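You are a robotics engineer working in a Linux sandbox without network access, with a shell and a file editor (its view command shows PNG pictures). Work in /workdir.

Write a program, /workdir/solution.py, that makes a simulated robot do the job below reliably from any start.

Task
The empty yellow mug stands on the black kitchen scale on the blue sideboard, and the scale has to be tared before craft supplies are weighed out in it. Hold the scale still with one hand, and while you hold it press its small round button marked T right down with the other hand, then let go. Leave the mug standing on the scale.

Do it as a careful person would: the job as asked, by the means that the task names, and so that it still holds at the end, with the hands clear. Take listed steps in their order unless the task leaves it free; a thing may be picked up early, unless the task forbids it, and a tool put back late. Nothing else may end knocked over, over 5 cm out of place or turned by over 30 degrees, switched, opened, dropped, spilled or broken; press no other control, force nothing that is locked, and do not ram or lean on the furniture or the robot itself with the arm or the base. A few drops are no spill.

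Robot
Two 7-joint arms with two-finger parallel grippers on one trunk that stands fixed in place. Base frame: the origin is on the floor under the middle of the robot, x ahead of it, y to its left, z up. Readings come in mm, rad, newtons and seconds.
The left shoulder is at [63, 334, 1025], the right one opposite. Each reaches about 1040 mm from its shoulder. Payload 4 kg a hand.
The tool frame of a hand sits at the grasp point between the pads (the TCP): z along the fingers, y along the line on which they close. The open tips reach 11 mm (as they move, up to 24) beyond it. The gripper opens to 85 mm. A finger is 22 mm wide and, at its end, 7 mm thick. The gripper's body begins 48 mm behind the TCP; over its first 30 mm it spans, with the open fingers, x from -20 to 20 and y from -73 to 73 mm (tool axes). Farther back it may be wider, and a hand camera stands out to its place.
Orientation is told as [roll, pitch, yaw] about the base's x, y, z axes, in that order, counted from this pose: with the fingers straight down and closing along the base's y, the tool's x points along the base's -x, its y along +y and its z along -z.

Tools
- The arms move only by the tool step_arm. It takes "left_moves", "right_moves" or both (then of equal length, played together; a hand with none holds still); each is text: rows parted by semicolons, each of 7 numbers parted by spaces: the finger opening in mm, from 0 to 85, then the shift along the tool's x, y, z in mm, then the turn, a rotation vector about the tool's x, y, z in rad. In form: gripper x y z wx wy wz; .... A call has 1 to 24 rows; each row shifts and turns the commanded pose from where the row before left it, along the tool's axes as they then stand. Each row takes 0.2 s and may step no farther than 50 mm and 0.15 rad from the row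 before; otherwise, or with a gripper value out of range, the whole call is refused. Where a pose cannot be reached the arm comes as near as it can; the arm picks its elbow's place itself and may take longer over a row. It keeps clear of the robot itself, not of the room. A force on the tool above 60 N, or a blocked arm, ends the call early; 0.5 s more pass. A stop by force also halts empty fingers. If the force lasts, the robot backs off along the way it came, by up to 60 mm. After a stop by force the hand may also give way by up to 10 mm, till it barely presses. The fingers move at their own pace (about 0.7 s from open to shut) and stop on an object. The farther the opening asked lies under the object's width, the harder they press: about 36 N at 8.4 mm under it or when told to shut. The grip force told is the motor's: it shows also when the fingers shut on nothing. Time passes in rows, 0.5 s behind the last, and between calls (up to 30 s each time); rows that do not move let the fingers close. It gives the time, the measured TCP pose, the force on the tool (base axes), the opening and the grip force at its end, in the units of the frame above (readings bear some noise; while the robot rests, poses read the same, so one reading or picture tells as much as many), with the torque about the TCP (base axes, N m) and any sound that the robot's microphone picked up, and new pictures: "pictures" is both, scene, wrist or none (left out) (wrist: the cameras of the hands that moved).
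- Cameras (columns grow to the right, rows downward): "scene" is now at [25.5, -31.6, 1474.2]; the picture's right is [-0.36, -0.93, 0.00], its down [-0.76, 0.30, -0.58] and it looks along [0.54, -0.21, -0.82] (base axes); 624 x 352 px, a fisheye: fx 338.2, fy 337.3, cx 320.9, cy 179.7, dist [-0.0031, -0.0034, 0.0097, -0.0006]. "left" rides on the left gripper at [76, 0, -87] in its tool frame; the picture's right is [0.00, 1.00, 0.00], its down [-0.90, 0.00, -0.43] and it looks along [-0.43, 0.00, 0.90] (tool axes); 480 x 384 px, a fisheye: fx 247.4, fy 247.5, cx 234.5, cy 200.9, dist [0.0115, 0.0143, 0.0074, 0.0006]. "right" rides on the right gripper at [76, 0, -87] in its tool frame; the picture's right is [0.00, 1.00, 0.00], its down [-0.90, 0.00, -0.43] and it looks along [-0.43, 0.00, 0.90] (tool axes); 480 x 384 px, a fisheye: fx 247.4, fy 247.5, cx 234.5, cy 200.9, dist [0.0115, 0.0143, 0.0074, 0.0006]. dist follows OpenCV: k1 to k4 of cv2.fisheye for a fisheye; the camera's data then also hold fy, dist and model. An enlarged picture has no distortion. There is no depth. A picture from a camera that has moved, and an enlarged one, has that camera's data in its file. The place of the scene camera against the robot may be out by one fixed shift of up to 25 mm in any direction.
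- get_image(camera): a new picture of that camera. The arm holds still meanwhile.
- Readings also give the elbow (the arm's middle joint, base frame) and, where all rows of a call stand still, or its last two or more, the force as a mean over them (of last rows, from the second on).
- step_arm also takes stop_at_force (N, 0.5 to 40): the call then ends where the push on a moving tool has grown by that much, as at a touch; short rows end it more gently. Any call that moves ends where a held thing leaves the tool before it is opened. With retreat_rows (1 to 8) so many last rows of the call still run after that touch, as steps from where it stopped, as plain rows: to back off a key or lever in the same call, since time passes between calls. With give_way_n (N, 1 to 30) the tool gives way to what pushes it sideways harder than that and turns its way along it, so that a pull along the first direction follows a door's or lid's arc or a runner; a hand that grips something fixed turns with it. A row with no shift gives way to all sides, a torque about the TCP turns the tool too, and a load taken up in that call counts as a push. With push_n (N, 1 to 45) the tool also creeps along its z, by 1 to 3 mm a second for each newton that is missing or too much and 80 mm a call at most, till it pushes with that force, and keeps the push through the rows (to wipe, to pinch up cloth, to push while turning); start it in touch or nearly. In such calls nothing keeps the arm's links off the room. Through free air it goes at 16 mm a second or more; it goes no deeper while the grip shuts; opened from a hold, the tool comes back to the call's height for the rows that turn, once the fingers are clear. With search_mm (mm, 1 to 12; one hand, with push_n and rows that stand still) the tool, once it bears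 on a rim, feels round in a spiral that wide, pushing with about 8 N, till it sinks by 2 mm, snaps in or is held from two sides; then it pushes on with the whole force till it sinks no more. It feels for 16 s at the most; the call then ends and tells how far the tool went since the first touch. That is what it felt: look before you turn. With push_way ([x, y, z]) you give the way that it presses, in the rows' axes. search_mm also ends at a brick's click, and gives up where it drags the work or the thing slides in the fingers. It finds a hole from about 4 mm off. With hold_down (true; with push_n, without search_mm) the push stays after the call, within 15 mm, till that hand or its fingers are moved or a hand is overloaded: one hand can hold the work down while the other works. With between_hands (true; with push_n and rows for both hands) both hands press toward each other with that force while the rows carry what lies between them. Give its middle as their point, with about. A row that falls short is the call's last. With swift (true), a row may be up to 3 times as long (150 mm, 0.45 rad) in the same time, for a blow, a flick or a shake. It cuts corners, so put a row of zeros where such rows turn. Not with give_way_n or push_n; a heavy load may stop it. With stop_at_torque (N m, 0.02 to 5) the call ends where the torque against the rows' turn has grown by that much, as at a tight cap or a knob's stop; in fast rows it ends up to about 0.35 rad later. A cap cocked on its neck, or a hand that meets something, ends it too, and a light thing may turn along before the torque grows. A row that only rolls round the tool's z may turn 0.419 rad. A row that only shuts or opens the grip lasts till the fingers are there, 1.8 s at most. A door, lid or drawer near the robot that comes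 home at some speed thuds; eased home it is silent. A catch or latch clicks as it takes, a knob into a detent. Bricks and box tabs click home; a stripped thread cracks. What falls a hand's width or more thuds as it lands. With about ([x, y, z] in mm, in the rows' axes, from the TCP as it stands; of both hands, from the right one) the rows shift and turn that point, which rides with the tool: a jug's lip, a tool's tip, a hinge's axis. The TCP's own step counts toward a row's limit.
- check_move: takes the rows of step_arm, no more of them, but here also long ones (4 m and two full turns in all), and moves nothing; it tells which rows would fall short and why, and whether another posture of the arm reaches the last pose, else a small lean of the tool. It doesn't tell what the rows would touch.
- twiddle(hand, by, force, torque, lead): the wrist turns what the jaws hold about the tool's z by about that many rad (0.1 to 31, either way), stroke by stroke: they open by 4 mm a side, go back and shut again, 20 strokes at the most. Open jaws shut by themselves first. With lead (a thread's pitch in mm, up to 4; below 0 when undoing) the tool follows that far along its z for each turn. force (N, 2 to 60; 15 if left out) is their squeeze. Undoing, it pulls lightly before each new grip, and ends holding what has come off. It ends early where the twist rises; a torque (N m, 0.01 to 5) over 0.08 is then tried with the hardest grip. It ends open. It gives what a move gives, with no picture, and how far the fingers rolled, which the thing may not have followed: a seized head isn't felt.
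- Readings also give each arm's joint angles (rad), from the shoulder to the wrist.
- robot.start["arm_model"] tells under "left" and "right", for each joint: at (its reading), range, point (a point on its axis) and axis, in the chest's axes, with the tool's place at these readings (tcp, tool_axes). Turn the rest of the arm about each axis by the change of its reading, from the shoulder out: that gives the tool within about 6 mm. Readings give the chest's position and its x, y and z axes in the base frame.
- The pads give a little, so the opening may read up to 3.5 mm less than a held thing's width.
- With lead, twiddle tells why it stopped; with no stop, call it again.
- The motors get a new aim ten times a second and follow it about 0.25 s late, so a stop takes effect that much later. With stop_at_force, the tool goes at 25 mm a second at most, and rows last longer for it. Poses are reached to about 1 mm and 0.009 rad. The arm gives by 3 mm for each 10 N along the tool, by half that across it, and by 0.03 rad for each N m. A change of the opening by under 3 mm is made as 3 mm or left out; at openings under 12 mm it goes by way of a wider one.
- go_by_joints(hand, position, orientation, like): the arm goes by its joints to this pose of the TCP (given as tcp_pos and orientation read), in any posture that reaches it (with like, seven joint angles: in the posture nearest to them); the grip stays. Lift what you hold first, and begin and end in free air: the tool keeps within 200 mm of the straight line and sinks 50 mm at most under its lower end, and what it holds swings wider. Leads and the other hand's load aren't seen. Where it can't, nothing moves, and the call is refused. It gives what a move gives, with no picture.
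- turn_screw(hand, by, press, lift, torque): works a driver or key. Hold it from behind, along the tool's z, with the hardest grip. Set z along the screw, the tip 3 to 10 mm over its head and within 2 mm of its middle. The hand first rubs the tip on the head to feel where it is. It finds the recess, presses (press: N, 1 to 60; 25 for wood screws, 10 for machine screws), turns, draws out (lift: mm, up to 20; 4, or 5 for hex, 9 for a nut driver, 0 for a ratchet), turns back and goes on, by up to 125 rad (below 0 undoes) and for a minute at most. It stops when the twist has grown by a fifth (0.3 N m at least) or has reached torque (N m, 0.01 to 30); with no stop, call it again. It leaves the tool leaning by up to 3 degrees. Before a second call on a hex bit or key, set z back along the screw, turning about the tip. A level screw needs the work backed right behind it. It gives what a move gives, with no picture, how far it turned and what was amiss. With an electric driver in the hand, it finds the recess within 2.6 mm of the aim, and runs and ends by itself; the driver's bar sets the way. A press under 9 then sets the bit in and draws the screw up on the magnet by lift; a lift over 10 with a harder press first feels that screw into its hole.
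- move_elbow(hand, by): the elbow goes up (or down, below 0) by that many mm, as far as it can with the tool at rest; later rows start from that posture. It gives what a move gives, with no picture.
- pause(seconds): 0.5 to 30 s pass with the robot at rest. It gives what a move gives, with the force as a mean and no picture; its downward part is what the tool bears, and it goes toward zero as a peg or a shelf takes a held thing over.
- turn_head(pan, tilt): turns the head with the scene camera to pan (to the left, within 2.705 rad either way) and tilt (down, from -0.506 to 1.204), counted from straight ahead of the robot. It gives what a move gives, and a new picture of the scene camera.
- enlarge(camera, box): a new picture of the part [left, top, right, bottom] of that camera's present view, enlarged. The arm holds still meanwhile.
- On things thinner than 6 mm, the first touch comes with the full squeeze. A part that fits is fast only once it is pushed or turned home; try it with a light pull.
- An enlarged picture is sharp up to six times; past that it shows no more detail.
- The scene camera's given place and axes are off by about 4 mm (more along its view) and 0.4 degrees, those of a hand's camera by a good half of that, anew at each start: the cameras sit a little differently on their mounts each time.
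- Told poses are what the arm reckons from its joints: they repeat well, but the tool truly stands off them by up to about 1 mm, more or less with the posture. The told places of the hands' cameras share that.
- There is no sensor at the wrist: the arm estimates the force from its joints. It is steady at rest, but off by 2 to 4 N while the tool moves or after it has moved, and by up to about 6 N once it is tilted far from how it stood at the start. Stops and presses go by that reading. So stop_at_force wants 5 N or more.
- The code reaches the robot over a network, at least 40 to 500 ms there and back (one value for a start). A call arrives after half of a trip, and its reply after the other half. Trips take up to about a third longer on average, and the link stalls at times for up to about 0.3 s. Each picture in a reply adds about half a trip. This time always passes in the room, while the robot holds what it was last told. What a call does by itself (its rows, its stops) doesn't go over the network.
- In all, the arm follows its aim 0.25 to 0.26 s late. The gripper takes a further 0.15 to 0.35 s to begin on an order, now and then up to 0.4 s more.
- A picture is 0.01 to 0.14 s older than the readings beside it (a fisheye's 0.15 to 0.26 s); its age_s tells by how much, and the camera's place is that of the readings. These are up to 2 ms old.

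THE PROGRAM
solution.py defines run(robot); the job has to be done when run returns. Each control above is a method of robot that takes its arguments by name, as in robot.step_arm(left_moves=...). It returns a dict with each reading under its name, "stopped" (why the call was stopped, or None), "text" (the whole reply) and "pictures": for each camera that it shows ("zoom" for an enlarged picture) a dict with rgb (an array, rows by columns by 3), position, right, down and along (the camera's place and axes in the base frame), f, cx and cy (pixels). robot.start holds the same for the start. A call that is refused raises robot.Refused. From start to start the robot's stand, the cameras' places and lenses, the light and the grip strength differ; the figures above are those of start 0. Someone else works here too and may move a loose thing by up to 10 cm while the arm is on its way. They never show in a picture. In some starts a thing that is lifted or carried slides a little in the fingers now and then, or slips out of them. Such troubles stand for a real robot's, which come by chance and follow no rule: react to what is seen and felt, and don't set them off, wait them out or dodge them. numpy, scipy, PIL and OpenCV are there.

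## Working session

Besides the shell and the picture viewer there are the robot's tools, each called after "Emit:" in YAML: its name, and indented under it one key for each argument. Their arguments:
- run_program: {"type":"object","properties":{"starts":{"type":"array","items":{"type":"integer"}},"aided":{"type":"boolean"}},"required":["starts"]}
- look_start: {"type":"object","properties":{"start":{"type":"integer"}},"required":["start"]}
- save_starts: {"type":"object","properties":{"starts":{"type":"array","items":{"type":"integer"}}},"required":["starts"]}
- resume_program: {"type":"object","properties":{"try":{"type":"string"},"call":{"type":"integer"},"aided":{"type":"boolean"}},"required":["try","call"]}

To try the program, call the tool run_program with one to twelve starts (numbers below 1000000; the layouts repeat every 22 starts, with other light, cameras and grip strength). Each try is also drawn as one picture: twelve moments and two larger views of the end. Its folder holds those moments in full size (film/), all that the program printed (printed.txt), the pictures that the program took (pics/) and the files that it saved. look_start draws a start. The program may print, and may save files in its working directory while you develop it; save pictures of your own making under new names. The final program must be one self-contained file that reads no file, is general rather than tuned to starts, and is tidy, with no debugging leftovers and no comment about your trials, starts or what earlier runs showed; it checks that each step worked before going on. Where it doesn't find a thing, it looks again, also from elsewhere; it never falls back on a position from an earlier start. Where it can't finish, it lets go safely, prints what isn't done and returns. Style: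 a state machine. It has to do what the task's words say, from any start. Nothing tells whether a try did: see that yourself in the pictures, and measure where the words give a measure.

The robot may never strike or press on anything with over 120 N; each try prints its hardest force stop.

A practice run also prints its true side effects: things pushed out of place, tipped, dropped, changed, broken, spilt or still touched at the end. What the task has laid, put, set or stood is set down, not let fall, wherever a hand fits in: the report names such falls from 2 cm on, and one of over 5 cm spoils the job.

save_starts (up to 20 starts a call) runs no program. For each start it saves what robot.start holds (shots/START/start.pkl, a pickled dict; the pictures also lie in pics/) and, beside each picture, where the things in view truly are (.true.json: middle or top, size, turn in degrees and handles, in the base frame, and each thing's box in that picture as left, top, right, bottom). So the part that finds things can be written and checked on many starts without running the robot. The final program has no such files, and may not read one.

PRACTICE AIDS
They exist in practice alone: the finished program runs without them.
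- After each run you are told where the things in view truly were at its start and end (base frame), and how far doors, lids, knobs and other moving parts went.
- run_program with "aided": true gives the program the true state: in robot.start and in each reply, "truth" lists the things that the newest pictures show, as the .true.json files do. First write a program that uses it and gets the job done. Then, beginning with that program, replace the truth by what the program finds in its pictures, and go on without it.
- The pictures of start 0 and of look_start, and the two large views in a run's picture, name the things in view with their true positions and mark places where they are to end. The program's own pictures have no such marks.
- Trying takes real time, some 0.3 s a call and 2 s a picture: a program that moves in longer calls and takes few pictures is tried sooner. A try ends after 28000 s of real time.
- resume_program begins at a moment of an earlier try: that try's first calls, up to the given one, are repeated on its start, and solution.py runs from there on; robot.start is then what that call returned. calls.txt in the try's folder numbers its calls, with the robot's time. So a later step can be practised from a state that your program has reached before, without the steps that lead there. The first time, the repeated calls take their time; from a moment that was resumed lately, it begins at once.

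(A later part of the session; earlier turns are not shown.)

Emit:
run_program:
  starts: [0,1,2,3,4,5,6,7,8,9]
  aided: true

```text
start 0: the program ran to its end; ended at 86 s after 53 calls; force stops 0; side effects: scale was pushed out of place; picture: runs/009_start0/film.png
truly, at the start (base frame, mm): kitchen scale middle [668.0, -30.0, 829.0], turned -90.0 degrees; kitchen scale tare button middle [582.0, -85.0, 839.0], slid to -0.0 (shut 0.0, open 2.0); thread spool middle [598.0, 120.0, 841.0], turned 90.0 degrees; thread spool middle [598.0, 220.0, 841.0], turned 90.0 degrees; thread spool middle [633.0, 170.0, 841.0], turned 90.0 degrees; mug middle [686.0, -12.0, 885.0], turned 90.0 degrees
truly, at the end (base frame, mm): kitchen scale middle [683.0, -93.0, 829.0], turned -77.0 degrees; kitchen scale tare button middle [612.0, -166.0, 839.0], slid to -0.0 (shut 0.0, open 2.0); thread spool middle [598.0, 120.0, 841.0], turned 90.0 degrees; thread spool middle [598.0, 220.0, 841.0], turned 90.0 degrees; thread spool middle [633.0, 170.0, 841.0], turned 90.0 degrees
truly, parts that move: kitchen scale tare button slides from 0 (shut) to 2 (open) mm: -0 at the start, -0 to 2 on the way, -0 at the end; dial turns from 0 (shut) to 355 (open) degrees: 0 at the start, 0 to 0 on the way, 0 at the end; top craft sideboard drawer slides from 0 (shut) to 368 (open) mm: 0 at the start, 0 to 0 on the way, 0 at the end; right craft sideboard door turns from 0 (shut) to 108 (open) degrees: 0 at the start, 0 to 0 on the way, 0 at the end
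meddled left [('kitchen scale', [683.0, -93.0, 829.0], -77.0)]
Done: the scale reads 0 g with the mug on it, and the hands are clear.

start 1: the program ran to its end; ended at 72 s after 71 calls; force stops 0; side effects: scale was pushed out of place; picture: runs/009_start1/film.png
truly, at the start (base frame, mm): kitchen scale middle [668.0, 70.0, 829.0], turned -90.0 degrees; kitchen scale tare button middle [582.0, 15.0, 839.0], slid to -0.0 (shut 0.0, open 2.0); thread spool middle [598.0, 220.0, 841.0], turned 90.0 degrees
truly, at the end (base frame, mm): kitchen scale middle [769.0, 70.0, 829.0], turned -90.0 degrees; kitchen scale tare button middle [683.0, 15.0, 839.0], slid to -0.0 (shut 0.0, open 2.0); thread spool middle [598.0, 220.0, 841.0], turned 90.0 degrees
truly, parts that move: kitchen scale tare button slides from 0 (shut) to 2 (open) mm: -0 at the start, -0 to 2 on the way, -0 at the end; dial turns from 0 (shut) to 355 (open) degrees: 0 at the start, 0 to 0 on the way, 0 at the end; top craft sideboard drawer slides from 0 (shut) to 368 (open) mm: 0 at the start, 0 to 0 on the way, 0 at the end
meddled front [('kitchen scale', [769.0, 70.0, 829.0], -90.0), ('mug', [782.0, 87.0, 885.0], 91.0)]
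CLOSE_IN: the hand cameras do not agree on the display and the T button
Done: the scale reads 0 g with the mug on it, and the hands are clear.

start 2: the program ran to its end; ended at 78 s after 75 calls; force stops 0; side effects: none; picture: runs/009_start2/film.png
truly, at the start (base frame, mm): kitchen scale middle [668.0, 20.0, 829.0], turned -90.0 degrees; kitchen scale tare button middle [582.0, -35.0, 839.0], slid to -0.0 (shut 0.0, open 2.0); thread spool middle [598.0, 170.0, 841.0], turned 90.0 degrees; thread spool middle [598.0, 270.0, 841.0], turned 90.0 degrees; thread spool middle [633.0, 220.0, 841.0], turned 90.0 degrees
truly, at the end (base frame, mm): kitchen scale middle [677.0, 50.0, 829.0], turned -100.0 degrees; kitchen scale tare button middle [583.0, 11.0, 839.0], slid to -0.0 (shut 0.0, open 2.0); thread spool middle [598.0, 170.0, 841.0], turned 90.0 degrees; thread spool middle [598.0, 270.0, 841.0], turned 90.0 degrees; thread spool middle [633.0, 220.0, 841.0], turned 90.0 degrees
truly, parts that move: kitchen scale tare button slides from 0 (shut) to 2 (open) mm: -0 at the start, -0 to 2 on the way, -0 at the end; dial turns from 0 (shut) to 355 (open) degrees: 0 at the start, 0 to 0 on the way, 0 at the end; top craft sideboard drawer slides from 0 (shut) to 368 (open) mm: 0 at the start, 0 to 0 on the way, 0 at the end; right craft sideboard door turns from 0 (shut) to 108 (open) degrees: 0 at the start, 0 to 0 on the way, 0 at the end
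meddled right [('kitchen scale', [677.0, 50.0, 829.0], -100.0), ('mug', [697.0, 62.0, 885.0], 80.0)]
AIM: the scale has moved
Done: the scale reads 0 g with the mug on it, and the hands are clear.

start 3: the program ran to its end; ended at 70 s after 69 calls; force stops 0; side effects: scale was pushed out of place; picture: runs/009_start3/film.png
truly, at the start (base frame, mm): kitchen scale middle [668.0, -30.0, 829.0], turned -90.0 degrees; thread spool middle [598.0, 120.0, 841.0], turned 90.0 degrees; thread spool middle [598.0, 220.0, 841.0], turned 90.0 degrees
truly, at the end (base frame, mm): kitchen scale middle [728.0, -16.0, 829.0], turned -79.0 degrees; kitchen scale tare button middle [655.0, -87.0, 839.0], slid to -0.0 (shut 0.0, open 2.0); thread spool middle [598.0, 120.0, 841.0], turned 90.0 degrees; thread spool middle [598.0, 220.0, 841.0], turned 90.0 degrees; thread spool middle [633.0, 170.0, 841.0], turned 90.0 degrees
truly, parts that move: kitchen scale tare button slides from 0 (shut) to 2 (open) mm: -0 at the start, -0 to 2 on the way, -0 at the end; dial turns from 0 (shut) to 355 (open) degrees: 0 at the start, 0 to 0 on the way, 0 at the end; right craft sideboard door turns from 0 (shut) to 108 (open) degrees: 0 at the start, 0 to 0 on the way, 0 at the end; top craft sideboard drawer slides from 0 (shut) to 368 (open) mm: 0 at the start, 0 to 0 on the way, 0 at the end
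meddled front_off [('kitchen scale', [728.0, -16.0, 829.0], -79.0), ('mug', [739.0, 2.0, 885.0], 101.0)]
CLOSE_IN: the hand cameras do not agree on the display and the T button
Done: the scale reads 0 g with the mug on it, and the hands are clear.

start 4: the program ran to its end; ended at 41 s after 53 calls; force stops 0; side effects: none; picture: runs/009_start4/film.png
truly, at the start (base frame, mm): kitchen scale middle [668.0, 70.0, 829.0], turned -90.0 degrees; kitchen scale tare button middle [582.0, 15.0, 839.0], slid to -0.0 (shut 0.0, open 2.0); thread spool middle [598.0, 220.0, 841.0], turned 90.0 degrees
truly, at the end (base frame, mm): kitchen scale middle [668.0, 70.0, 829.0], turned -90.0 degrees; kitchen scale tare button middle [582.0, 15.0, 839.0], slid to -0.0 (shut 0.0, open 2.0); thread spool middle [598.0, 220.0, 841.0], turned 90.0 degrees
truly, parts that move: kitchen scale tare button slides from 0 (shut) to 2 (open) mm: -0 at the start, -0 to 2 on the way, -0 at the end; dial turns from 0 (shut) to 355 (open) degrees: 0 at the start, 0 to 0 on the way, 0 at the end; top craft sideboard drawer slides from 0 (shut) to 368 (open) mm: 0 at the start, 0 to 0 on the way, 0 at the end
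Done: the scale reads 0 g with the mug on it, and the hands are clear.

start 5: the program ran to its end; ended at 42 s after 45 calls; force stops 0; side effects: none; picture: runs/009_start5/film.png
truly, at the start (base frame, mm): kitchen scale middle [668.0, 20.0, 829.0], turned -90.0 degrees; kitchen scale tare button middle [582.0, -35.0, 839.0], slid to -0.0 (shut 0.0, open 2.0); thread spool middle [598.0, 170.0, 841.0], turned 90.0 degrees; thread spool middle [598.0, 270.0, 841.0], turned 90.0 degrees; thread spool middle [633.0, 220.0, 841.0], turned 90.0 degrees
truly, at the end (base frame, mm): kitchen scale middle [668.0, 20.0, 829.0], turned -90.0 degrees; kitchen scale tare button middle [582.0, -35.0, 839.0], slid to -0.0 (shut 0.0, open 2.0); thread spool middle [598.0, 170.0, 841.0], turned 90.0 degrees; thread spool middle [598.0, 270.0, 841.0], turned 90.0 degrees; thread spool middle [633.0, 220.0, 841.0], turned 90.0 degrees
truly, parts that move: kitchen scale tare button slides from 0 (shut) to 2 (open) mm: -0 at the start, -0 to 2 on the way, -0 at the end; dial turns from 0 (shut) to 355 (open) degrees: 0 at the start, 0 to 0 on the way, 0 at the end; top craft sideboard drawer slides from 0 (shut) to 368 (open) mm: 0 at the start, 0 to 0 on the way, 0 at the end; right craft sideboard door turns from 0 (shut) to 108 (open) degrees: 0 at the start, 0 to 0 on the way, 0 at the end
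Press 1: the button did not click down to its stop
Done: the scale reads 0 g with the mug on it, and the hands are clear.

start 6: the program ran to its end; ended at 48 s after 48 calls; force stops 0; side effects: none; picture: runs/009_start6/film.png
truly, at the start (base frame, mm): kitchen scale middle [668.0, -30.0, 829.0], turned -90.0 degrees; kitchen scale tare button middle [582.0, -85.0, 839.0], slid to -0.0 (shut 0.0, open 2.0); thread spool middle [598.0, 120.0, 841.0], turned 90.0 degrees; thread spool middle [598.0, 220.0, 841.0], turned 90.0 degrees; thread spool middle [633.0, 170.0, 841.0], turned 90.0 degrees; tape measure middle [638.0, 330.0, 853.0], turned -90.0 degrees; mug middle [686.0, -12.0, 885.0], turned 90.0 degrees
truly, at the end (base frame, mm): kitchen scale middle [668.0, -30.0, 829.0], turned -90.0 degrees; kitchen scale tare button middle [582.0, -85.0, 839.0], slid to -0.0 (shut 0.0, open 2.0); thread spool middle [598.0, 120.0, 841.0], turned 90.0 degrees; thread spool middle [598.0, 220.0, 841.0], turned 90.0 degrees; thread spool middle [633.0, 170.0, 841.0], turned 90.0 degrees; tape measure middle [638.0, 330.0, 853.0], turned -90.0 degrees; mug middle [686.0, 23.0, 885.0], turned 89.0 degrees
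truly, parts that move: kitchen scale tare button slides from 0 (shut) to 2 (open) mm: -0 at the start, -0 to 2 on the way, -0 at the end; dial turns from 0 (shut) to 355 (open) degrees: 0 at the start, 0 to 0 on the way, 0 at the end; top craft sideboard drawer slides from 0 (shut) to 368 (open) mm: 0 at the start, 0 to 0 on the way, 0 at the end; right craft sideboard door turns from 0 (shut) to 108 (open) degrees: 0 at the start, 0 to 0 on the way, 0 at the end
meddled mug_fwd [('kitchen scale', [668.0, -30.0, 829.0], -90.0), ('mug', [686.0, 23.0, 885.0], 89.0)]
Done: the scale reads 0 g with the mug on it, and the hands are clear.

start 7: the program ran to its end; ended at 52 s after 46 calls; force stops 0; side effects: none; picture: runs/009_start7/film.png
truly, at the start (base frame, mm): kitchen scale middle [668.0, 70.0, 829.0], turned -90.0 degrees; kitchen scale tare button middle [582.0, 15.0, 839.0], slid to -0.0 (shut 0.0, open 2.0); thread spool middle [598.0, 320.0, 841.0], turned 90.0 degrees; thread spool middle [598.0, 220.0, 841.0], turned 90.0 degrees; thread spool middle [633.0, 270.0, 841.0], turned 90.0 degrees; tape measure middle [638.0, 430.0, 853.0], turned -90.0 degrees; mug middle [686.0, 88.0, 885.0], turned 90.0 degrees
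truly, at the end (base frame, mm): kitchen scale middle [668.0, 70.0, 829.0], turned -90.0 degrees; kitchen scale tare button middle [582.0, 15.0, 839.0], slid to -0.0 (shut 0.0, open 2.0); thread spool middle [598.0, 320.0, 841.0], turned 90.0 degrees; thread spool middle [598.0, 220.0, 841.0], turned 90.0 degrees; thread spool middle [633.0, 270.0, 841.0], turned 90.0 degrees; tape measure middle [638.0, 430.0, 853.0], turned -90.0 degrees; mug middle [685.0, 126.0, 885.0], turned 68.0 degrees
truly, parts that move: kitchen scale tare button slides from 0 (shut) to 2 (open) mm: -0 at the start, -0 to 2 on the way, -0 at the end; dial turns from 0 (shut) to 355 (open) degrees: 0 at the start, 0 to 0 on the way, 0 at the end; top craft sideboard drawer slides from 0 (shut) to 368 (open) mm: 0 at the start, 0 to 0 on the way, 0 at the end
meddled mug_right [('kitchen scale', [668.0, 70.0, 829.0], -90.0), ('mug', [685.0, 126.0, 885.0], 68.0)]
Done: the scale reads 0 g with the mug on it, and the hands are clear.

start 8: the program ran to its end; ended at 79 s after 71 calls; force stops 0; side effects: scale was pushed out of place; picture: runs/009_start8/film.png
truly, at the start (base frame, mm): kitchen scale middle [668.0, 20.0, 829.0], turned -90.0 degrees; kitchen scale tare button middle [582.0, -35.0, 839.0], slid to -0.0 (shut 0.0, open 2.0); mug middle [686.0, 38.0, 885.0], turned 90.0 degrees; thread spool middle [598.0, 170.0, 841.0], turned 90.0 degrees
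truly, at the end (base frame, mm): kitchen scale middle [685.0, -45.0, 829.0], turned -76.0 degrees; kitchen scale tare button middle [614.0, -119.0, 839.0], slid to -0.0 (shut 0.0, open 2.0); mug middle [697.0, -21.0, 885.0], turned 104.0 degrees; thread spool middle [598.0, 170.0, 841.0], turned 90.0 degrees
truly, parts that move: kitchen scale tare button slides from 0 (shut) to 2 (open) mm: -0 at the start, -0 to 2 on the way, -0 at the end; dial turns from 0 (shut) to 355 (open) degrees: 0 at the start, 0 to 0 on the way, 0 at the end; top craft sideboard drawer slides from 0 (shut) to 368 (open) mm: 0 at the start, 0 to 0 on the way, 0 at the end; right craft sideboard door turns from 0 (shut) to 108 (open) degrees: 0 at the start, 0 to 0 on the way, 0 at the end
meddled left [('kitchen scale', [685.0, -45.0, 829.0], -76.0), ('mug', [697.0, -21.0, 885.0], 104.0)]
HOLD: the left hand did not meet the scale
Done: the scale reads 0 g with the mug on it, and the hands are clear.

start 9: the program ran to its end; ended at 26 s after 40 calls; force stops 0; side effects: none; picture: runs/009_start9/film.png
truly, at the start (base frame, mm): kitchen scale middle [668.0, -30.0, 829.0], turned -90.0 degrees; kitchen scale tare button middle [582.0, -85.0, 839.0], slid to -0.0 (shut 0.0, open 2.0); thread spool middle [598.0, 120.0, 841.0], turned 90.0 degrees; thread spool middle [598.0, 220.0, 841.0], turned 90.0 degrees; thread spool middle [633.0, 170.0, 841.0], turned 90.0 degrees; tape measure middle [638.0, 330.0, 853.0], turned -90.0 degrees; mug middle [686.0, -12.0, 885.0], turned 90.0 degrees
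truly, at the end (base frame, mm): kitchen scale middle [668.0, -30.0, 829.0], turned -90.0 degrees; kitchen scale tare button middle [582.0, -85.0, 839.0], slid to -0.0 (shut 0.0, open 2.0); thread spool middle [598.0, 120.0, 841.0], turned 90.0 degrees; thread spool middle [598.0, 220.0, 841.0], turned 90.0 degrees; thread spool middle [633.0, 170.0, 841.0], turned 90.0 degrees; tape measure middle [638.0, 330.0, 853.0], turned -90.0 degrees; mug middle [686.0, -12.0, 885.0], turned 90.0 degrees
truly, parts that move: kitchen scale tare button slides from 0 (shut) to 2 (open) mm: -0 at the start, -0 to -0 on the way, -0 at the end; dial turns from 0 (shut) to 355 (open) degrees: 0 at the start, 0 to 0 on the way, 0 at the end
SURVEY: the scale with its T button is nowhere to be seen
Not done: the scale has not been tared.
```

```bash
cd /workdir && cat head.py vision.py spot.py body.py > clean.py && cp clean.py solution.py && wc -l solution.py && sed -n 1,330p solution.py
```

```text
658 solution.py
"""Tare the kitchen scale: the left hand holds it down while the right presses its T button.

The yellow mug leads the cameras to the scale. Its display and the T beside it are
triangulated from the hand cameras, and its height is then felt by the holding hand.
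Lengths are in mm, angles in rad and forces in N, all in the robot's base frame.
"""

import enum
from dataclasses import dataclass

import cv2
import numpy as np
from scipy.spatial.transform import Rotation

UP = np.array([0.0, 0.0, 1.0])
HANDS = ("left", "right")
FINGERS_DOWN = np.diag([-1.0, 1.0, -1.0])   # tool axes at orientation [0, 0, 0]

# The holding hand stands upright, on both fingertips; the pressing hand leans away from
# it. TIP is where the shut fingers then touch, in the tool's axes, and SPAN the room
# that the hand needs from its left to its right.
LEAN = {"left": 0.0, "right": 0.45}
TIP = {"left": np.array([0.0, 0.0, 23.0]), "right": np.array([0.0, -5.0, 23.0])}
SPAN = {"left": (-72.0, 72.0), "right": (-35.0, 105.0)}
ROOM_AHEAD = 32.0

VIEW_HEIGHT = 150.0     # of the fingertips over the scale: well above the mug
VIEW_STANDOFF = 35.0    # of the fingertips towards the robot, at that height
HOVER_HEIGHT = 50.0
NEAR_HEIGHT = 15.0
BUTTON_RISE = 3.0       # of the button over the scale's top
HOLD_FORCE = 12.0
PRESS_FORCE = 10.0
TOUCH_FORCE = 6.0
GUARD_FORCE = 10.0
MIN_T_MATCH = 0.7
MAX_PRESSES = 4
MAX_SETBACKS = 6

# Places to look from when the scale is not found: head pan and tilt, and the hands'
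# distance ahead, their middle to the left, and their height.
VANTAGES = (
    (0.0, 0.85, 480.0, 0.0, 1160.0),
    (0.0, 0.70, 560.0, 0.0, 1130.0),
    (0.5, 0.85, 480.0, 160.0, 1130.0),
    (-0.5, 0.85, 480.0, -160.0, 1130.0),
)
VANTAGE_SPREAD = 170.0


# ---------------------------------------------------------------- cameras

class View:
    """One picture with its camera: a fisheye, or a pinhole if it is enlarged."""

    def __init__(self, picture):
        self.rgb = np.ascontiguousarray(picture["rgb"])
        self.position = np.array(picture["position"], float)
        self.axes = np.array([picture[k] for k in ("right", "down", "along")], float)
        self.focal = np.array([picture["f"], picture.get("fy", picture["f"])], float)
        self.centre = np.array([picture["cx"], picture["cy"]], float)
        self.dist = picture.get("dist") if picture.get("model") == "fisheye" else None

    def _radius(self, angle):
        """Distance from the picture's centre, in focal lengths, of a ray at this angle."""
        if self.dist is None:
            return np.tan(np.minimum(angle, 1.5))
        return angle * (1 + sum(k * angle ** (2 * i + 2) for i, k in enumerate(self.dist)))

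    def project(self, points):
        local = (np.asarray(points, float) - self.position) @ self.axes.T
        off_axis = np.maximum(np.linalg.norm(local[..., :2], axis=-1, keepdims=True), 1e-9)
        radius = self._radius(np.arctan2(off_axis, local[..., 2:]))
        return self.centre + self.focal * radius * local[..., :2] / off_axis

    def rays(self, pixels):
        flat = (np.asarray(pixels, float) - self.centre) / self.focal
        radius = np.maximum(np.linalg.norm(flat, axis=-1, keepdims=True), 1e-9)
        angles = np.linspace(0.0, 1.5, 1500)
        angle = np.interp(radius, self._radius(angles), angles)
        return np.concatenate([np.sin(angle) * flat / radius, np.cos(angle)], axis=-1) @ self.axes

    def on_level(self, pixels, z):
        """Where the rays of these pixels meet the level plane at height z."""
        rays = self.rays(pixels)
        return self.position + rays * (z - self.position[2]) / np.minimum(rays[..., 2:], -1e-3)

    def from_above(self, origin, right, across, ahead):
        """The level plane through origin as seen from above, at the given offsets along
        right (columns) and ahead of it (rows); also those points themselves."""
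        points = (origin + np.asarray(across)[None, :, None] * right
                  + np.asarray(ahead)[:, None, None] * np.cross(UP, right))
        pixels = self.project(points).astype(np.float32)
        return cv2.remap(self.rgb, pixels[..., 0], pixels[..., 1], cv2.INTER_LINEAR), points

    def box_round(self, pixel, half):
        """A box for enlarge about this pixel, kept inside the picture."""
        size = np.array(self.rgb.shape[1::-1])
        half = np.clip(half, 30, size.min() // 2)
        middle = np.clip(pixel, half, size - half)
        return [int(v) for v in (*(middle - half), *(middle + half))]


def meet(origins, directions):
    """The point nearest to all rays, and how far the worst of them misses it."""
    across = [np.eye(3) - np.outer(d, d) for d in directions]
    point = np.linalg.lstsq(sum(across), sum(a @ o for a, o in zip(across, origins)), rcond=None)[0]
    return point, max(np.linalg.norm(a @ (point - o)) for a, o in zip(across, origins))


# ---------------------------------------------------------------- finding things

@dataclass
class Panel:
    """The scale's display and T button. right runs along the display, as one reads it."""
    centre: np.ndarray
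    right: np.ndarray
    length: float
    width: float
    button: np.ndarray

    @property
    def ahead(self):
        return np.cross(UP, self.right)

    def offset_of(self, point):
        return np.array([(point - self.centre) @ self.right, (point - self.centre) @ self.ahead])

    def point_at(self, offset):
        return self.centre + offset[0] * self.right + offset[1] * self.ahead

    def shift_from(self, other):
        return max(np.linalg.norm((self.centre - other.centre)[:2]),
                   np.linalg.norm((self.button - other.button)[:2]))


@dataclass
class Sighting:
    """The panel in one picture, laid on an arbitrary level: only its rays are known."""
    view: View
    panel: Panel

    def ray(self):
        ray = self.panel.centre - self.view.position
        return ray / np.linalg.norm(ray)

    def at_level(self, z):
        eye, seen = self.view.position, self.panel
        grow = (z - eye[2]) / (seen.centre[2] - eye[2])
        grow_button = (z + BUTTON_RISE - eye[2]) / (seen.centre[2] - eye[2])
        return Panel(eye + grow * (seen.centre - eye), seen.right, grow * seen.length,
                     grow * seen.width, eye + grow_button * (seen.button - eye))


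def yellow_mask(rgb):
    red, green, blue = cv2.split(cv2.GaussianBlur(rgb, (0, 0), 1.0).astype(np.float32))
    hue_fits = (blue < 0.5 * green) & (green > 0.62 * red) & (green < 1.08 * red)
    strength = np.where(hue_fits, green - blue, 0.0)
    return strength > np.clip(0.4 * strength.max(), 22, 50)   # its reflection is far dimmer


def find_mugs(view):
    """Middle and size, in pixels, of the largest yellow things in the picture."""
    _, _, stats, middles = cv2.connectedComponentsWithStats(yellow_mask(view.rgb).astype(np.uint8))
    areas = stats[1:, cv2.CC_STAT_AREA]
    return [(middles[i + 1], np.sqrt(areas[i])) for i in np.argsort(-areas)[:2] if areas[i] > 120]


def find_displays(view):
    """Bright oblongs that lie level, bear dark writing and have a dark surround."""
    grey = cv2.GaussianBlur(view.rgb[..., :2].min(axis=2), (0, 0), 0.8)
    level = view.position[2] - 300.0
    found = []
    for threshold in np.geomspace(40, 220, 12):
        outlines, _ = cv2.findContours((grey > threshold).astype(np.uint8),
                                       cv2.RETR_LIST, cv2.CHAIN_APPROX_SIMPLE)
        for outline in outlines:
            if not 250 < cv2.contourArea(outline) < 0.2 * grey.size:
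                continue
            hull = view.on_level(cv2.convexHull(outline)[:, 0], level)[:, :2].astype(np.float32)
            middle, (length, width), angle = cv2.minAreaRect(hull)
            if length < width:
                length, width, angle = width, length, angle + 90
            if not 2.0 * width < length < 4.0 * width or cv2.contourArea(hull) < 0.85 * length * width:
                continue
            centre = np.array([*middle, level])
            right = np.array([np.cos(np.radians(angle)), np.sin(np.radians(angle)), 0.0])
            patch, _ = view.from_above(centre, right, np.linspace(-0.6, 0.6, 60) * length,
                                       np.linspace(0.75, -0.75, 30) * width)
            patch = patch[..., :2].min(axis=2)
            ink, paper = np.percentile(patch[7:-7, 7:-7], [3, 75])
            surround = np.percentile(np.r_[patch[0], patch[-1], patch[:, 0], patch[:, -1]], 80)
            if max(ink, surround) < 0.75 * paper:
                misfit = abs(threshold - (paper + surround) / 2) / paper
                found.append((misfit, centre, right, length, width))
    displays = []
    for _, centre, right, length, width in sorted(found, key=lambda item: item[0]):
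        if all(np.linalg.norm(centre - other[0]) > width for other in displays):
            displays.append((centre, right, length, width))
    return displays


def letter_t(height):
    """A bright upright T of this many pixels on dark ground."""
    rows, cols = np.mgrid[-20:21, -20:21] / height
    bar = (abs(cols) < 0.44) & (rows > -0.5) & (rows < -0.3)
    stem = (abs(cols) < 0.11) & (abs(rows) < 0.5)
    return cv2.GaussianBlur((bar | stem).astype(np.float32), (0, 0), 1.8)


def find_panel(view):
    """The display that has a T beside it, or None."""
    best_score, best = MIN_T_MATCH, None
    for centre, axis, length, width in find_displays(view):
        for right in (axis, -axis):
            patch, points = view.from_above(centre, right, np.linspace(-1.4, 1.4, 449) * length,
                                            np.linspace(0.35, -0.35, 113) * length)
            grey = patch.min(axis=2).astype(np.float32)
            for height in (18, 22, 26):
                match = cv2.matchTemplate(grey, letter_t(height), cv2.TM_CCOEFF_NORMED)
                places = points[20:-20, 20:-20]
                match[abs((places - centre) @ right) < 0.62 * length] = 0
                peak = np.unravel_index(match.argmax(), match.shape)
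                if match[peak] > best_score:
                    best_score = match[peak]
                    best = Sighting(view, Panel(centre, right, length, width, places[peak]))
    return best


def triangulate(sightings, tolerance):
    """The panel from two or more sightings, or None if they do not agree."""
    rays = [s.ray() for s in sightings]
    if len(rays) < 2 or min(a @ b for a in rays for b in rays) > np.cos(0.2):
        return None
    centre, miss = meet([s.view.position for s in sightings], rays)
    if miss > tolerance or centre[2] > min(s.view.position[2] for s in sightings) - 50:
        return None
    panels = [s.at_level(centre[2]) for s in sightings]
    if max(p.shift_from(panels[0]) for p in panels) > 2.5 * tolerance:
        return None
    right = sum(p.right for p in panels)
    return Panel(centre, right / np.linalg.norm(right), np.mean([p.length for p in panels]),
                 np.mean([p.width for p in panels]), np.mean([p.button for p in panels], axis=0))


def reads_zero(sighting):
    """Whether the display shows one ring-shaped digit and the unit, and nothing else."""
    panel = sighting.panel
    patch, _ = sighting.view.from_above(panel.centre, panel.right,
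                                        np.linspace(-0.46, 0.46, 230) * panel.length,
                                        np.linspace(0.43, -0.43, 76) * panel.width)
    grey = cv2.GaussianBlur(patch[..., 1], (0, 0), 1.0)
    _, ink = cv2.threshold(grey, 0, 1, cv2.THRESH_BINARY_INV | cv2.THRESH_OTSU)
    outlines, tree = cv2.findContours(ink, cv2.RETR_CCOMP, cv2.CHAIN_APPROX_SIMPLE)
    shapes = [i for i, outline in enumerate(outlines) if cv2.contourArea(outline) > 40]
    signs = sorted((i for i in shapes if tree[0, i, 3] < 0), key=lambda i: outlines[i][:, 0, 0].min())
    if len(signs) != 2:
        return False
    holes = [i for i in shapes if tree[0, i, 3] == signs[0]]
    _, _, width, height = cv2.boundingRect(outlines[signs[0]])
    return len(holes) == 1 and width < height < 2 * cv2.boundingRect(outlines[holes[0]])[3]


def mug_cover(views, panel):
    """Points of the scale's level that the mug stands on or hides, as offsets to the
    right and ahead of the display."""
    across, ahead = np.arange(-200.0, 200.0, 2.0), np.arange(-60.0, 220.0, 2.0)
    covered = np.zeros((len(ahead), len(across)), bool)
    for view in views:
        patch, _ = view.from_above(panel.centre, panel.right, across, ahead)
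        covered |= cv2.erode(yellow_mask(patch).astype(np.uint8), np.ones((3, 3))) > 0
    rows, cols = np.nonzero(covered)
    return np.stack([across[cols], ahead[rows]], axis=1)


def mug_foot(cover):
    """The front of the mug's foot, as an offset from the display."""
    return cover[cover[:, 1] < cover[:, 1].min() + 6].mean(axis=0)


def hand_fits(hand, offset, cover):
    """Whether the hand, with its fingertips at this offset, stays off the mug."""
    across, ahead = (cover - offset).T
    return not np.any((across > SPAN[hand][0]) & (across < SPAN[hand][1]) & (ahead < ROOM_AHEAD))


def is_bare_top(view, panel, offset):
    """Whether the fingertips' patch there has the colour of the top round the display."""
    def colours(across, ahead):
        patch, _ = view.from_above(panel.centre, panel.right, across, ahead)
        red, green, blue = cv2.split(cv2.blur(patch, (3, 3)).astype(np.float32))
        return (blue - red) / (red + green + blue + 30), green

    span = np.linspace(-1, 1, 15)
    top_tint, top_green = colours(span * panel.length / 2, span * 2 - panel.width / 2 - 5)
    _, display_green = colours(span * panel.length / 2, span * panel.width / 2)
    tint, green = colours(offset[0] + span * 9, offset[1] + span * 11)
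    alike = ((tint < np.median(top_tint) + 0.08)
             & (green < (np.median(top_green) + np.median(display_green)) / 2))
    return alike.mean() > 0.85


def choose_hold(views, panel, cover):
    """A free spot on the scale's front strip, across the display from the button."""
    across, ahead = panel.offset_of(panel.button)
    for outward, forward in ((8, 0), (0, 0), (8, -8), (0, -8)):
        offset = np.array([-across - outward, ahead + forward])
        if hand_fits("left", offset, cover) and any(is_bare_top(v, panel, offset) for v in views):
            return offset
    return None


# ---------------------------------------------------------------- the robot

class Setback(Exception):
    """A step did not work out."""


def hand_pose(hand, tip, panel):
    """TCP and tool axes that put the hand's fingertips at tip, square to the scale."""
    yaw = np.arctan2(panel.ahead[1], panel.ahead[0])
    axes = Rotation.from_euler("xyz", [LEAN[hand], 0.0, yaw]).as_matrix() @ FINGERS_DOWN
    return tip - axes @ TIP[hand], axes


class Body:
    """The robot's controls, with its latest readings."""

    def __init__(self, robot):
        self.robot = robot
```

```bash
cd /workdir && sed -n 331,900p solution.py; cat audit.py; ls
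```

```text
        self.readings = robot.start

    def pose(self, hand):
        turn = Rotation.from_euler("xyz", self.readings[f"{hand}_orientation"])
        return np.array(self.readings[f"{hand}_tcp_pos"], float), turn.as_matrix() @ FINGERS_DOWN

    def tip(self, hand):
        position, axes = self.pose(hand)
        return position + axes @ TIP[hand]

    def support(self, hand):
        """The upward force on the hand."""
        return self.readings.get(f"{hand}_mean force", self.readings[f"{hand}_ft_force"])[2]

    def heard_click(self):
        return any(line.startswith("heard") and "click" in line
                   for line in self.readings["text"].splitlines())

    def travel(self, goals, opening=0.0, stride=40.0, **options):
        """Move hands straight to their (TCP, axes) goals. Tells why it stopped, or None."""
        legs, count = {}, 1
        for hand, (position, axes) in goals.items():
            here, facing = self.pose(hand)
            shift = facing.T @ (position - here)
            turn = Rotation.from_matrix(facing.T @ axes).as_rotvec()
            legs[hand] = shift, turn
            count = max(count, int(np.ceil(max(np.linalg.norm(shift) / stride,
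                                               np.linalg.norm(turn) / 0.12))))
        for first in range(0, count, 24):
            moves = {}
            for hand, (shift, turn) in legs.items():
                steps = [Rotation.from_rotvec(-turn * i / count).apply(shift / count)
                         for i in range(first, min(first + 24, count))]
                moves[f"{hand}_moves"] = "; ".join(
                    " ".join(f"{v:.4f}" for v in (opening, *step, *turn / count)) for step in steps)
            self.readings = self.robot.step_arm(**moves, **options)
            if self.readings["stopped"]:
                return self.readings["stopped"]
        return None

    def reach(self, goals, **options):
        """Travel through free air and make sure of having arrived."""
        for _ in range(2):
            stopped = self.travel(goals, **options)
            if stopped:
                raise Setback(f"a move was stopped ({stopped})")
            if all(np.linalg.norm(self.pose(hand)[0] - position) < 3.0
                   and np.linalg.norm(self.pose(hand)[1] - axes) < 0.05
                   for hand, (position, axes) in goals.items()):
                return
        raise Setback("a hand did not reach its place")

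    def shut_fingers(self):
        still = "0 0 0 0 0 0 0"
        self.readings = self.robot.step_arm(left_moves=still, right_moves=still)
        if any(self.readings[f"{hand}_finger_gap"] > 3.0 for hand in HANDS):
            self.pause(1.0)
        if any(self.readings[f"{hand}_finger_gap"] > 3.0 for hand in HANDS):
            raise Setback("the fingers did not shut")

    def push_down(self, hand, force, rows, **options):
        way = self.pose(hand)[1].T @ -UP
        self.readings = self.robot.step_arm(
            **{f"{hand}_moves": "; ".join(["0 0 0 0 0 0 0"] * rows)},
            push_n=force, push_way=[float(v) for v in way], **options)

    def lift(self, hand, height):
        """Raise the hand straight up until its fingertips are at this height."""
        position, axes = self.pose(hand)
        rise = height - self.tip(hand)[2]
        if rise > 5.0:
            self.travel({hand: (position + rise * UP, axes)})

    def pause(self, seconds):
        self.readings = self.robot.pause(seconds=seconds)

    def turn_head(self, pan, tilt):
        self.readings = self.robot.turn_head(pan=pan, tilt=tilt)

    def look(self, camera):
        return View(self.robot.get_image(camera=camera)["pictures"][camera])

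    def enlarge(self, camera, box):
        return View(self.robot.enlarge(camera=camera, box=box)["pictures"]["zoom"])


# ---------------------------------------------------------------- the job

class State(enum.Enum):
    SURVEY = enum.auto()
    ALIGN = enum.auto()
    CLOSE_IN = enum.auto()
    HOLD = enum.auto()
    AIM = enum.auto()
    PRESS = enum.auto()
    READ = enum.auto()
    LET_GO = enum.auto()
    CONFIRM = enum.auto()
    RECOVER = enum.auto()
    WITHDRAW = enum.auto()
    END = enum.auto()


class TareJob:
    """One method for each state; each returns the next state or raises Setback."""

    def __init__(self, robot):
        self.robot = robot
        self.body = Body(robot)
        self.home = {hand: self.body.pose(hand) for hand in HANDS}
        self.panel = None           # the latest measurement of the scale
        self.hold_offset = None     # of the holding spot from the display
        self.mug_offset = None      # of the mug's foot from it, before the scale is touched
        self.presses = 0
        self.setbacks = 0
        self.undone = "the scale has not been tared"

    def run(self):
        state = State.SURVEY
        while state is not State.END:
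            try:
                state = getattr(self, state.name.lower())()
            except (Setback, self.robot.Refused) as trouble:
                print(f"{state.name}: {trouble}")
                self.setbacks += 1
                state = State.END if state is State.WITHDRAW else self.after_setback()
        print(f"Not done: {self.undone}." if self.undone else
              "Done: the scale reads 0 g with the mug on it, and the hands are clear.")

    def after_setback(self):
        return State.RECOVER if self.setbacks <= MAX_SETBACKS else State.WITHDRAW

    # ---- looking

    def sight(self, camera, view, expected=None):
        """The panel in an enlarged picture: where it is expected, else round the mug."""
        boxes = [view.box_round(middle, 2.6 * size) for middle, size in find_mugs(view)]
        if expected is not None:
            half = 110.0 * view.focal[0] / np.linalg.norm(expected.centre - view.position)
            boxes.insert(0, view.box_round(view.project(expected.centre), half))
        for box in boxes:
            sighting = find_panel(self.body.enlarge(camera, box))
            if sighting:
                return sighting
        return find_panel(view)

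    def measure(self):
        """The panel from both hand cameras, with their whole views and sightings."""
        views = [self.body.look(hand) for hand in HANDS]
        sightings = [self.sight(hand, view, self.panel) for hand, view in zip(HANDS, views)]
        panel = triangulate(sightings, tolerance=8.0) if all(sightings) else None
        if panel is None:
            raise Setback("the hand cameras do not agree on the display and the T button")
        return panel, views, sightings

    def sight_from_right(self):
        sighting = self.sight("right", self.body.look("right"), self.panel)
        if sighting is None:
            raise Setback("the display and the T button are out of sight")
        return sighting

    # ---- moving

    def over(self, hand, height):
        """The goal of a hand whose fingertips are this high over its spot on the scale."""
        spot = self.panel.button if hand == "right" else self.panel.point_at(self.hold_offset)
        return hand_pose(hand, spot + height * UP, self.panel)

    def viewpoints(self):
        goals = {hand: self.over(hand, VIEW_HEIGHT) for hand in HANDS}
        return {hand: (position - VIEW_STANDOFF * self.panel.ahead, axes)
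                for hand, (position, axes) in goals.items()}

    def check_hold(self):
        if (self.body.support("left") < HOLD_FORCE / 2
                or abs(self.body.tip("left")[2] - self.panel.centre[2]) > 4.0):
            raise Setback("the left hand is not holding the scale")

    def lift_clear(self):
        """Off the button first, then off the scale."""
        if self.panel is not None:
            for hand in ("right", "left"):
                self.body.lift(hand, self.panel.centre[2] + VIEW_HEIGHT)

    # ---- states

    def survey(self):
        """Find the scale roughly; if it is not seen, look from other places."""
        self.body.shut_fingers()
        vantages = ((None,) if self.setbacks == 0 else ()) + VANTAGES
        for vantage in vantages:
            if vantage:
                pan, tilt, x, y, z = vantage
                if self.body.travel({"left": (np.array([x, y + VANTAGE_SPREAD, z]), FINGERS_DOWN),
                                     "right": (np.array([x, y - VANTAGE_SPREAD, z]), FINGERS_DOWN)}):
                    raise Setback("a hand was stopped on its way to a place to look from")
                self.body.turn_head(pan, tilt)
            sightings = [self.sight(camera, self.body.look(camera)) for camera in (*HANDS, "scene")]
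            sightings = [sighting for sighting in sightings if sighting]
            panel = triangulate(sightings, tolerance=35.0)
            if panel:
                # The hand cameras come first in the list and are the more exact.
                self.panel = triangulate(sightings[:2], tolerance=35.0) or panel
                self.hold_offset = self.panel.offset_of(self.panel.button) * [-1, 1]
                return State.ALIGN
        print("SURVEY: the scale with its T button is nowhere to be seen")
        return State.WITHDRAW

    def align(self):
        """Bring both hands high over the scale, measure it and choose where to hold it."""
        for _ in range(4):
            self.body.reach(self.viewpoints())
            earlier = self.panel
            self.panel, views, _ = self.measure()
            if self.panel.shift_from(earlier) < 15 and abs(self.panel.centre[2] - earlier.centre[2]) < 25:
                break
        else:
            raise Setback("the scale does not stay in its place")
        cover = mug_cover(views, self.panel)
        if len(cover) == 0:
            raise Setback("the mug is not seen on the scale")
        hold = choose_hold(views, self.panel, cover)
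        if hold is None or not hand_fits("right", self.panel.offset_of(self.panel.button), cover):
            raise Setback("there is no room for the hands beside the mug")
        self.hold_offset, self.mug_offset = hold, mug_foot(cover)
        return State.CLOSE_IN

    def close_in(self):
        """Go down beside the mug and make sure that nothing has moved meanwhile."""
        self.body.reach({hand: self.over(hand, HOVER_HEIGHT) for hand in HANDS},
                        stop_at_force=GUARD_FORCE)
        earlier = self.panel
        panel, views, _ = self.measure()
        if panel.shift_from(earlier) > 10 or abs(panel.centre[2] - earlier.centre[2]) > 12:
            raise Setback("the scale has moved")
        self.panel = panel
        cover = mug_cover(views, panel)
        if not (hand_fits("left", self.hold_offset, cover)
                and hand_fits("right", panel.offset_of(panel.button), cover)):
            raise Setback("the mug is in the way")
        if len(cover):
            self.mug_offset = mug_foot(cover)
        return State.HOLD

    def hold(self):
        """Feel for the scale's top with the left fingertips and keep it pressed down."""
        self.body.reach({"left": self.over("left", NEAR_HEIGHT)}, stop_at_force=GUARD_FORCE)
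        touched = self.body.travel({"left": self.over("left", -20.0)},
                                   stride=2.5, stop_at_force=TOUCH_FORCE)
        if not touched:
            raise Setback("the left hand did not meet the scale")
        self.body.push_down("left", HOLD_FORCE, rows=6, hold_down=True)
        rise = self.body.tip("left")[2] - self.panel.centre[2]
        if abs(rise) > 14:
            raise Setback("the left hand stands on something other than the scale's top")
        self.panel.centre[2] += rise
        self.check_hold()
        return State.AIM

    def aim(self):
        """Take the button's place afresh, now that the scale is held and its height known."""
        panel = self.sight_from_right().at_level(self.panel.centre[2])
        if panel.shift_from(self.panel) > 15:
            raise Setback("the scale has moved")
        self.panel = panel
        self.body.reach({"right": self.over("right", 8.0)}, stop_at_force=GUARD_FORCE)
        self.check_hold()
        return State.PRESS

    def press(self):
        """Push the button down to its stop, dwell there, and come off it."""
        self.presses += 1
        self.body.travel({"right": self.over("right", -8.0)}, stride=2.0, stop_at_force=TOUCH_FORCE)
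        clicked = self.body.heard_click()
        self.body.push_down("right", PRESS_FORCE, rows=8)
        clicked = clicked or self.body.heard_click()
        bottomed = (self.body.support("right") > 0.6 * PRESS_FORCE
                    and self.body.tip("right")[2] < self.panel.button[2] + 1.5)
        self.check_hold()
        self.body.reach({"right": self.over("right", HOVER_HEIGHT)})
        if clicked and bottomed:
            return State.READ
        return self.press_again("the button did not click down to its stop")

    def press_again(self, reason):
        print(f"Press {self.presses}: {reason}")
        return State.AIM if self.presses < MAX_PRESSES else State.WITHDRAW

    def read(self):
        """Keep holding until the display has gone to zero."""
        for _ in range(3):
            self.body.pause(1.0)
            if reads_zero(self.sight_from_right()):
                self.undone = "the scale went to 0 g, but could not be checked after letting go"
                return State.LET_GO
        return self.press_again("the display does not read 0 g")

    def let_go(self):
        self.body.lift("left", self.panel.centre[2] + HOVER_HEIGHT)
        self.body.reach(self.viewpoints())
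        return State.CONFIRM

    def confirm(self):
        """With the hands off, the display must still read zero and the mug be in its place."""
        panel, views, sightings = self.measure()
        if not any(reads_zero(sighting) for sighting in sightings):
            self.undone = "the scale did not stay at 0 g"
            raise Setback(self.undone)
        cover = mug_cover(views, panel)
        if len(cover) and np.linalg.norm(mug_foot(cover) - self.mug_offset) < 30:
            self.undone = None
        else:
            self.undone = "the scale reads 0 g, but the mug no longer stands as it did"
        return State.WITHDRAW

    def recover(self):
        """Let go and rise, so as to look for the scale anew."""
        self.lift_clear()
        return State.SURVEY

    def withdraw(self):
        self.lift_clear()
        self.body.reach(self.home, opening=85.0)
        return State.END


def run(robot):
    TareJob(robot).run()
import glob,sys,re,json,os
import numpy as np, cv2
from PIL import Image, ImageDraw
import clean as C
def load(f):
    d=json.load(open(f.replace('.png','.json'))); d['rgb']=np.array(Image.open(f).convert('RGB')); return C.View(d)
Y=[-30,70,20,-30,70,20,-30,70,20,-30,70,20,-30,70,20,70,20,20,20,20,20,20]
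dirs=sorted(sum([glob.glob(f'runs/{r}_start*') for r in sys.argv[1:]],[]),key=lambda d:int(d.split('start')[1]))
W=300
M=Image.new('RGB',(W*6,200*((len(dirs)+2)//3)))
for k,d in enumerate(dirs):
    s=int(d.split('start')[1]); y0=Y[s%22]
    z=sorted(glob.glob(d+'/pics/*zoom.png'))
    for j,f in enumerate((z[-3],z[-1])):
        im=Image.open(f).convert('RGB'); w=im.size[0]
        im=im.crop((0,int(w*.3),w,int(w*.3+w*2/3))).resize((W,200)); ImageDraw.Draw(im).text((3,3),f'{s} '+['held, after press','after letting go'][j],fill='red')
        M.paste(im,((k%3*2+j)*W,k//3*200))
    if os.path.exists(d+'/log.txt'):
        L=open(d+'/log.txt').read().splitlines()
        for l in L:
            if "'right_moves'] {'push_n'" in l:
                a=[np.array(eval(x)) for x in re.findall(r'\[[-\d., ]+\]',l)]
                print(s,'press xy err',(a[2][:2]+[0,23*.2474-5*.969]-[582,y0-55]).round(1),'tcp z',a[2][2],'F',a[3][2],'| hold',(a[0][:2]+[0,-23*.2955+6*.955]-[582,y0]).round(1),a[0][2],'F',a[1][2])
M.save('m.png')
audit.py
body.py
clean.py
dbg.py
dump.py
foot.py
head.py
m.png
m_scene0.png
m_scene18.png
m_scene9.png
meddle.py
pics
runs
shots
solution.py
spot.py
start0
vision.py
vtest.py
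```

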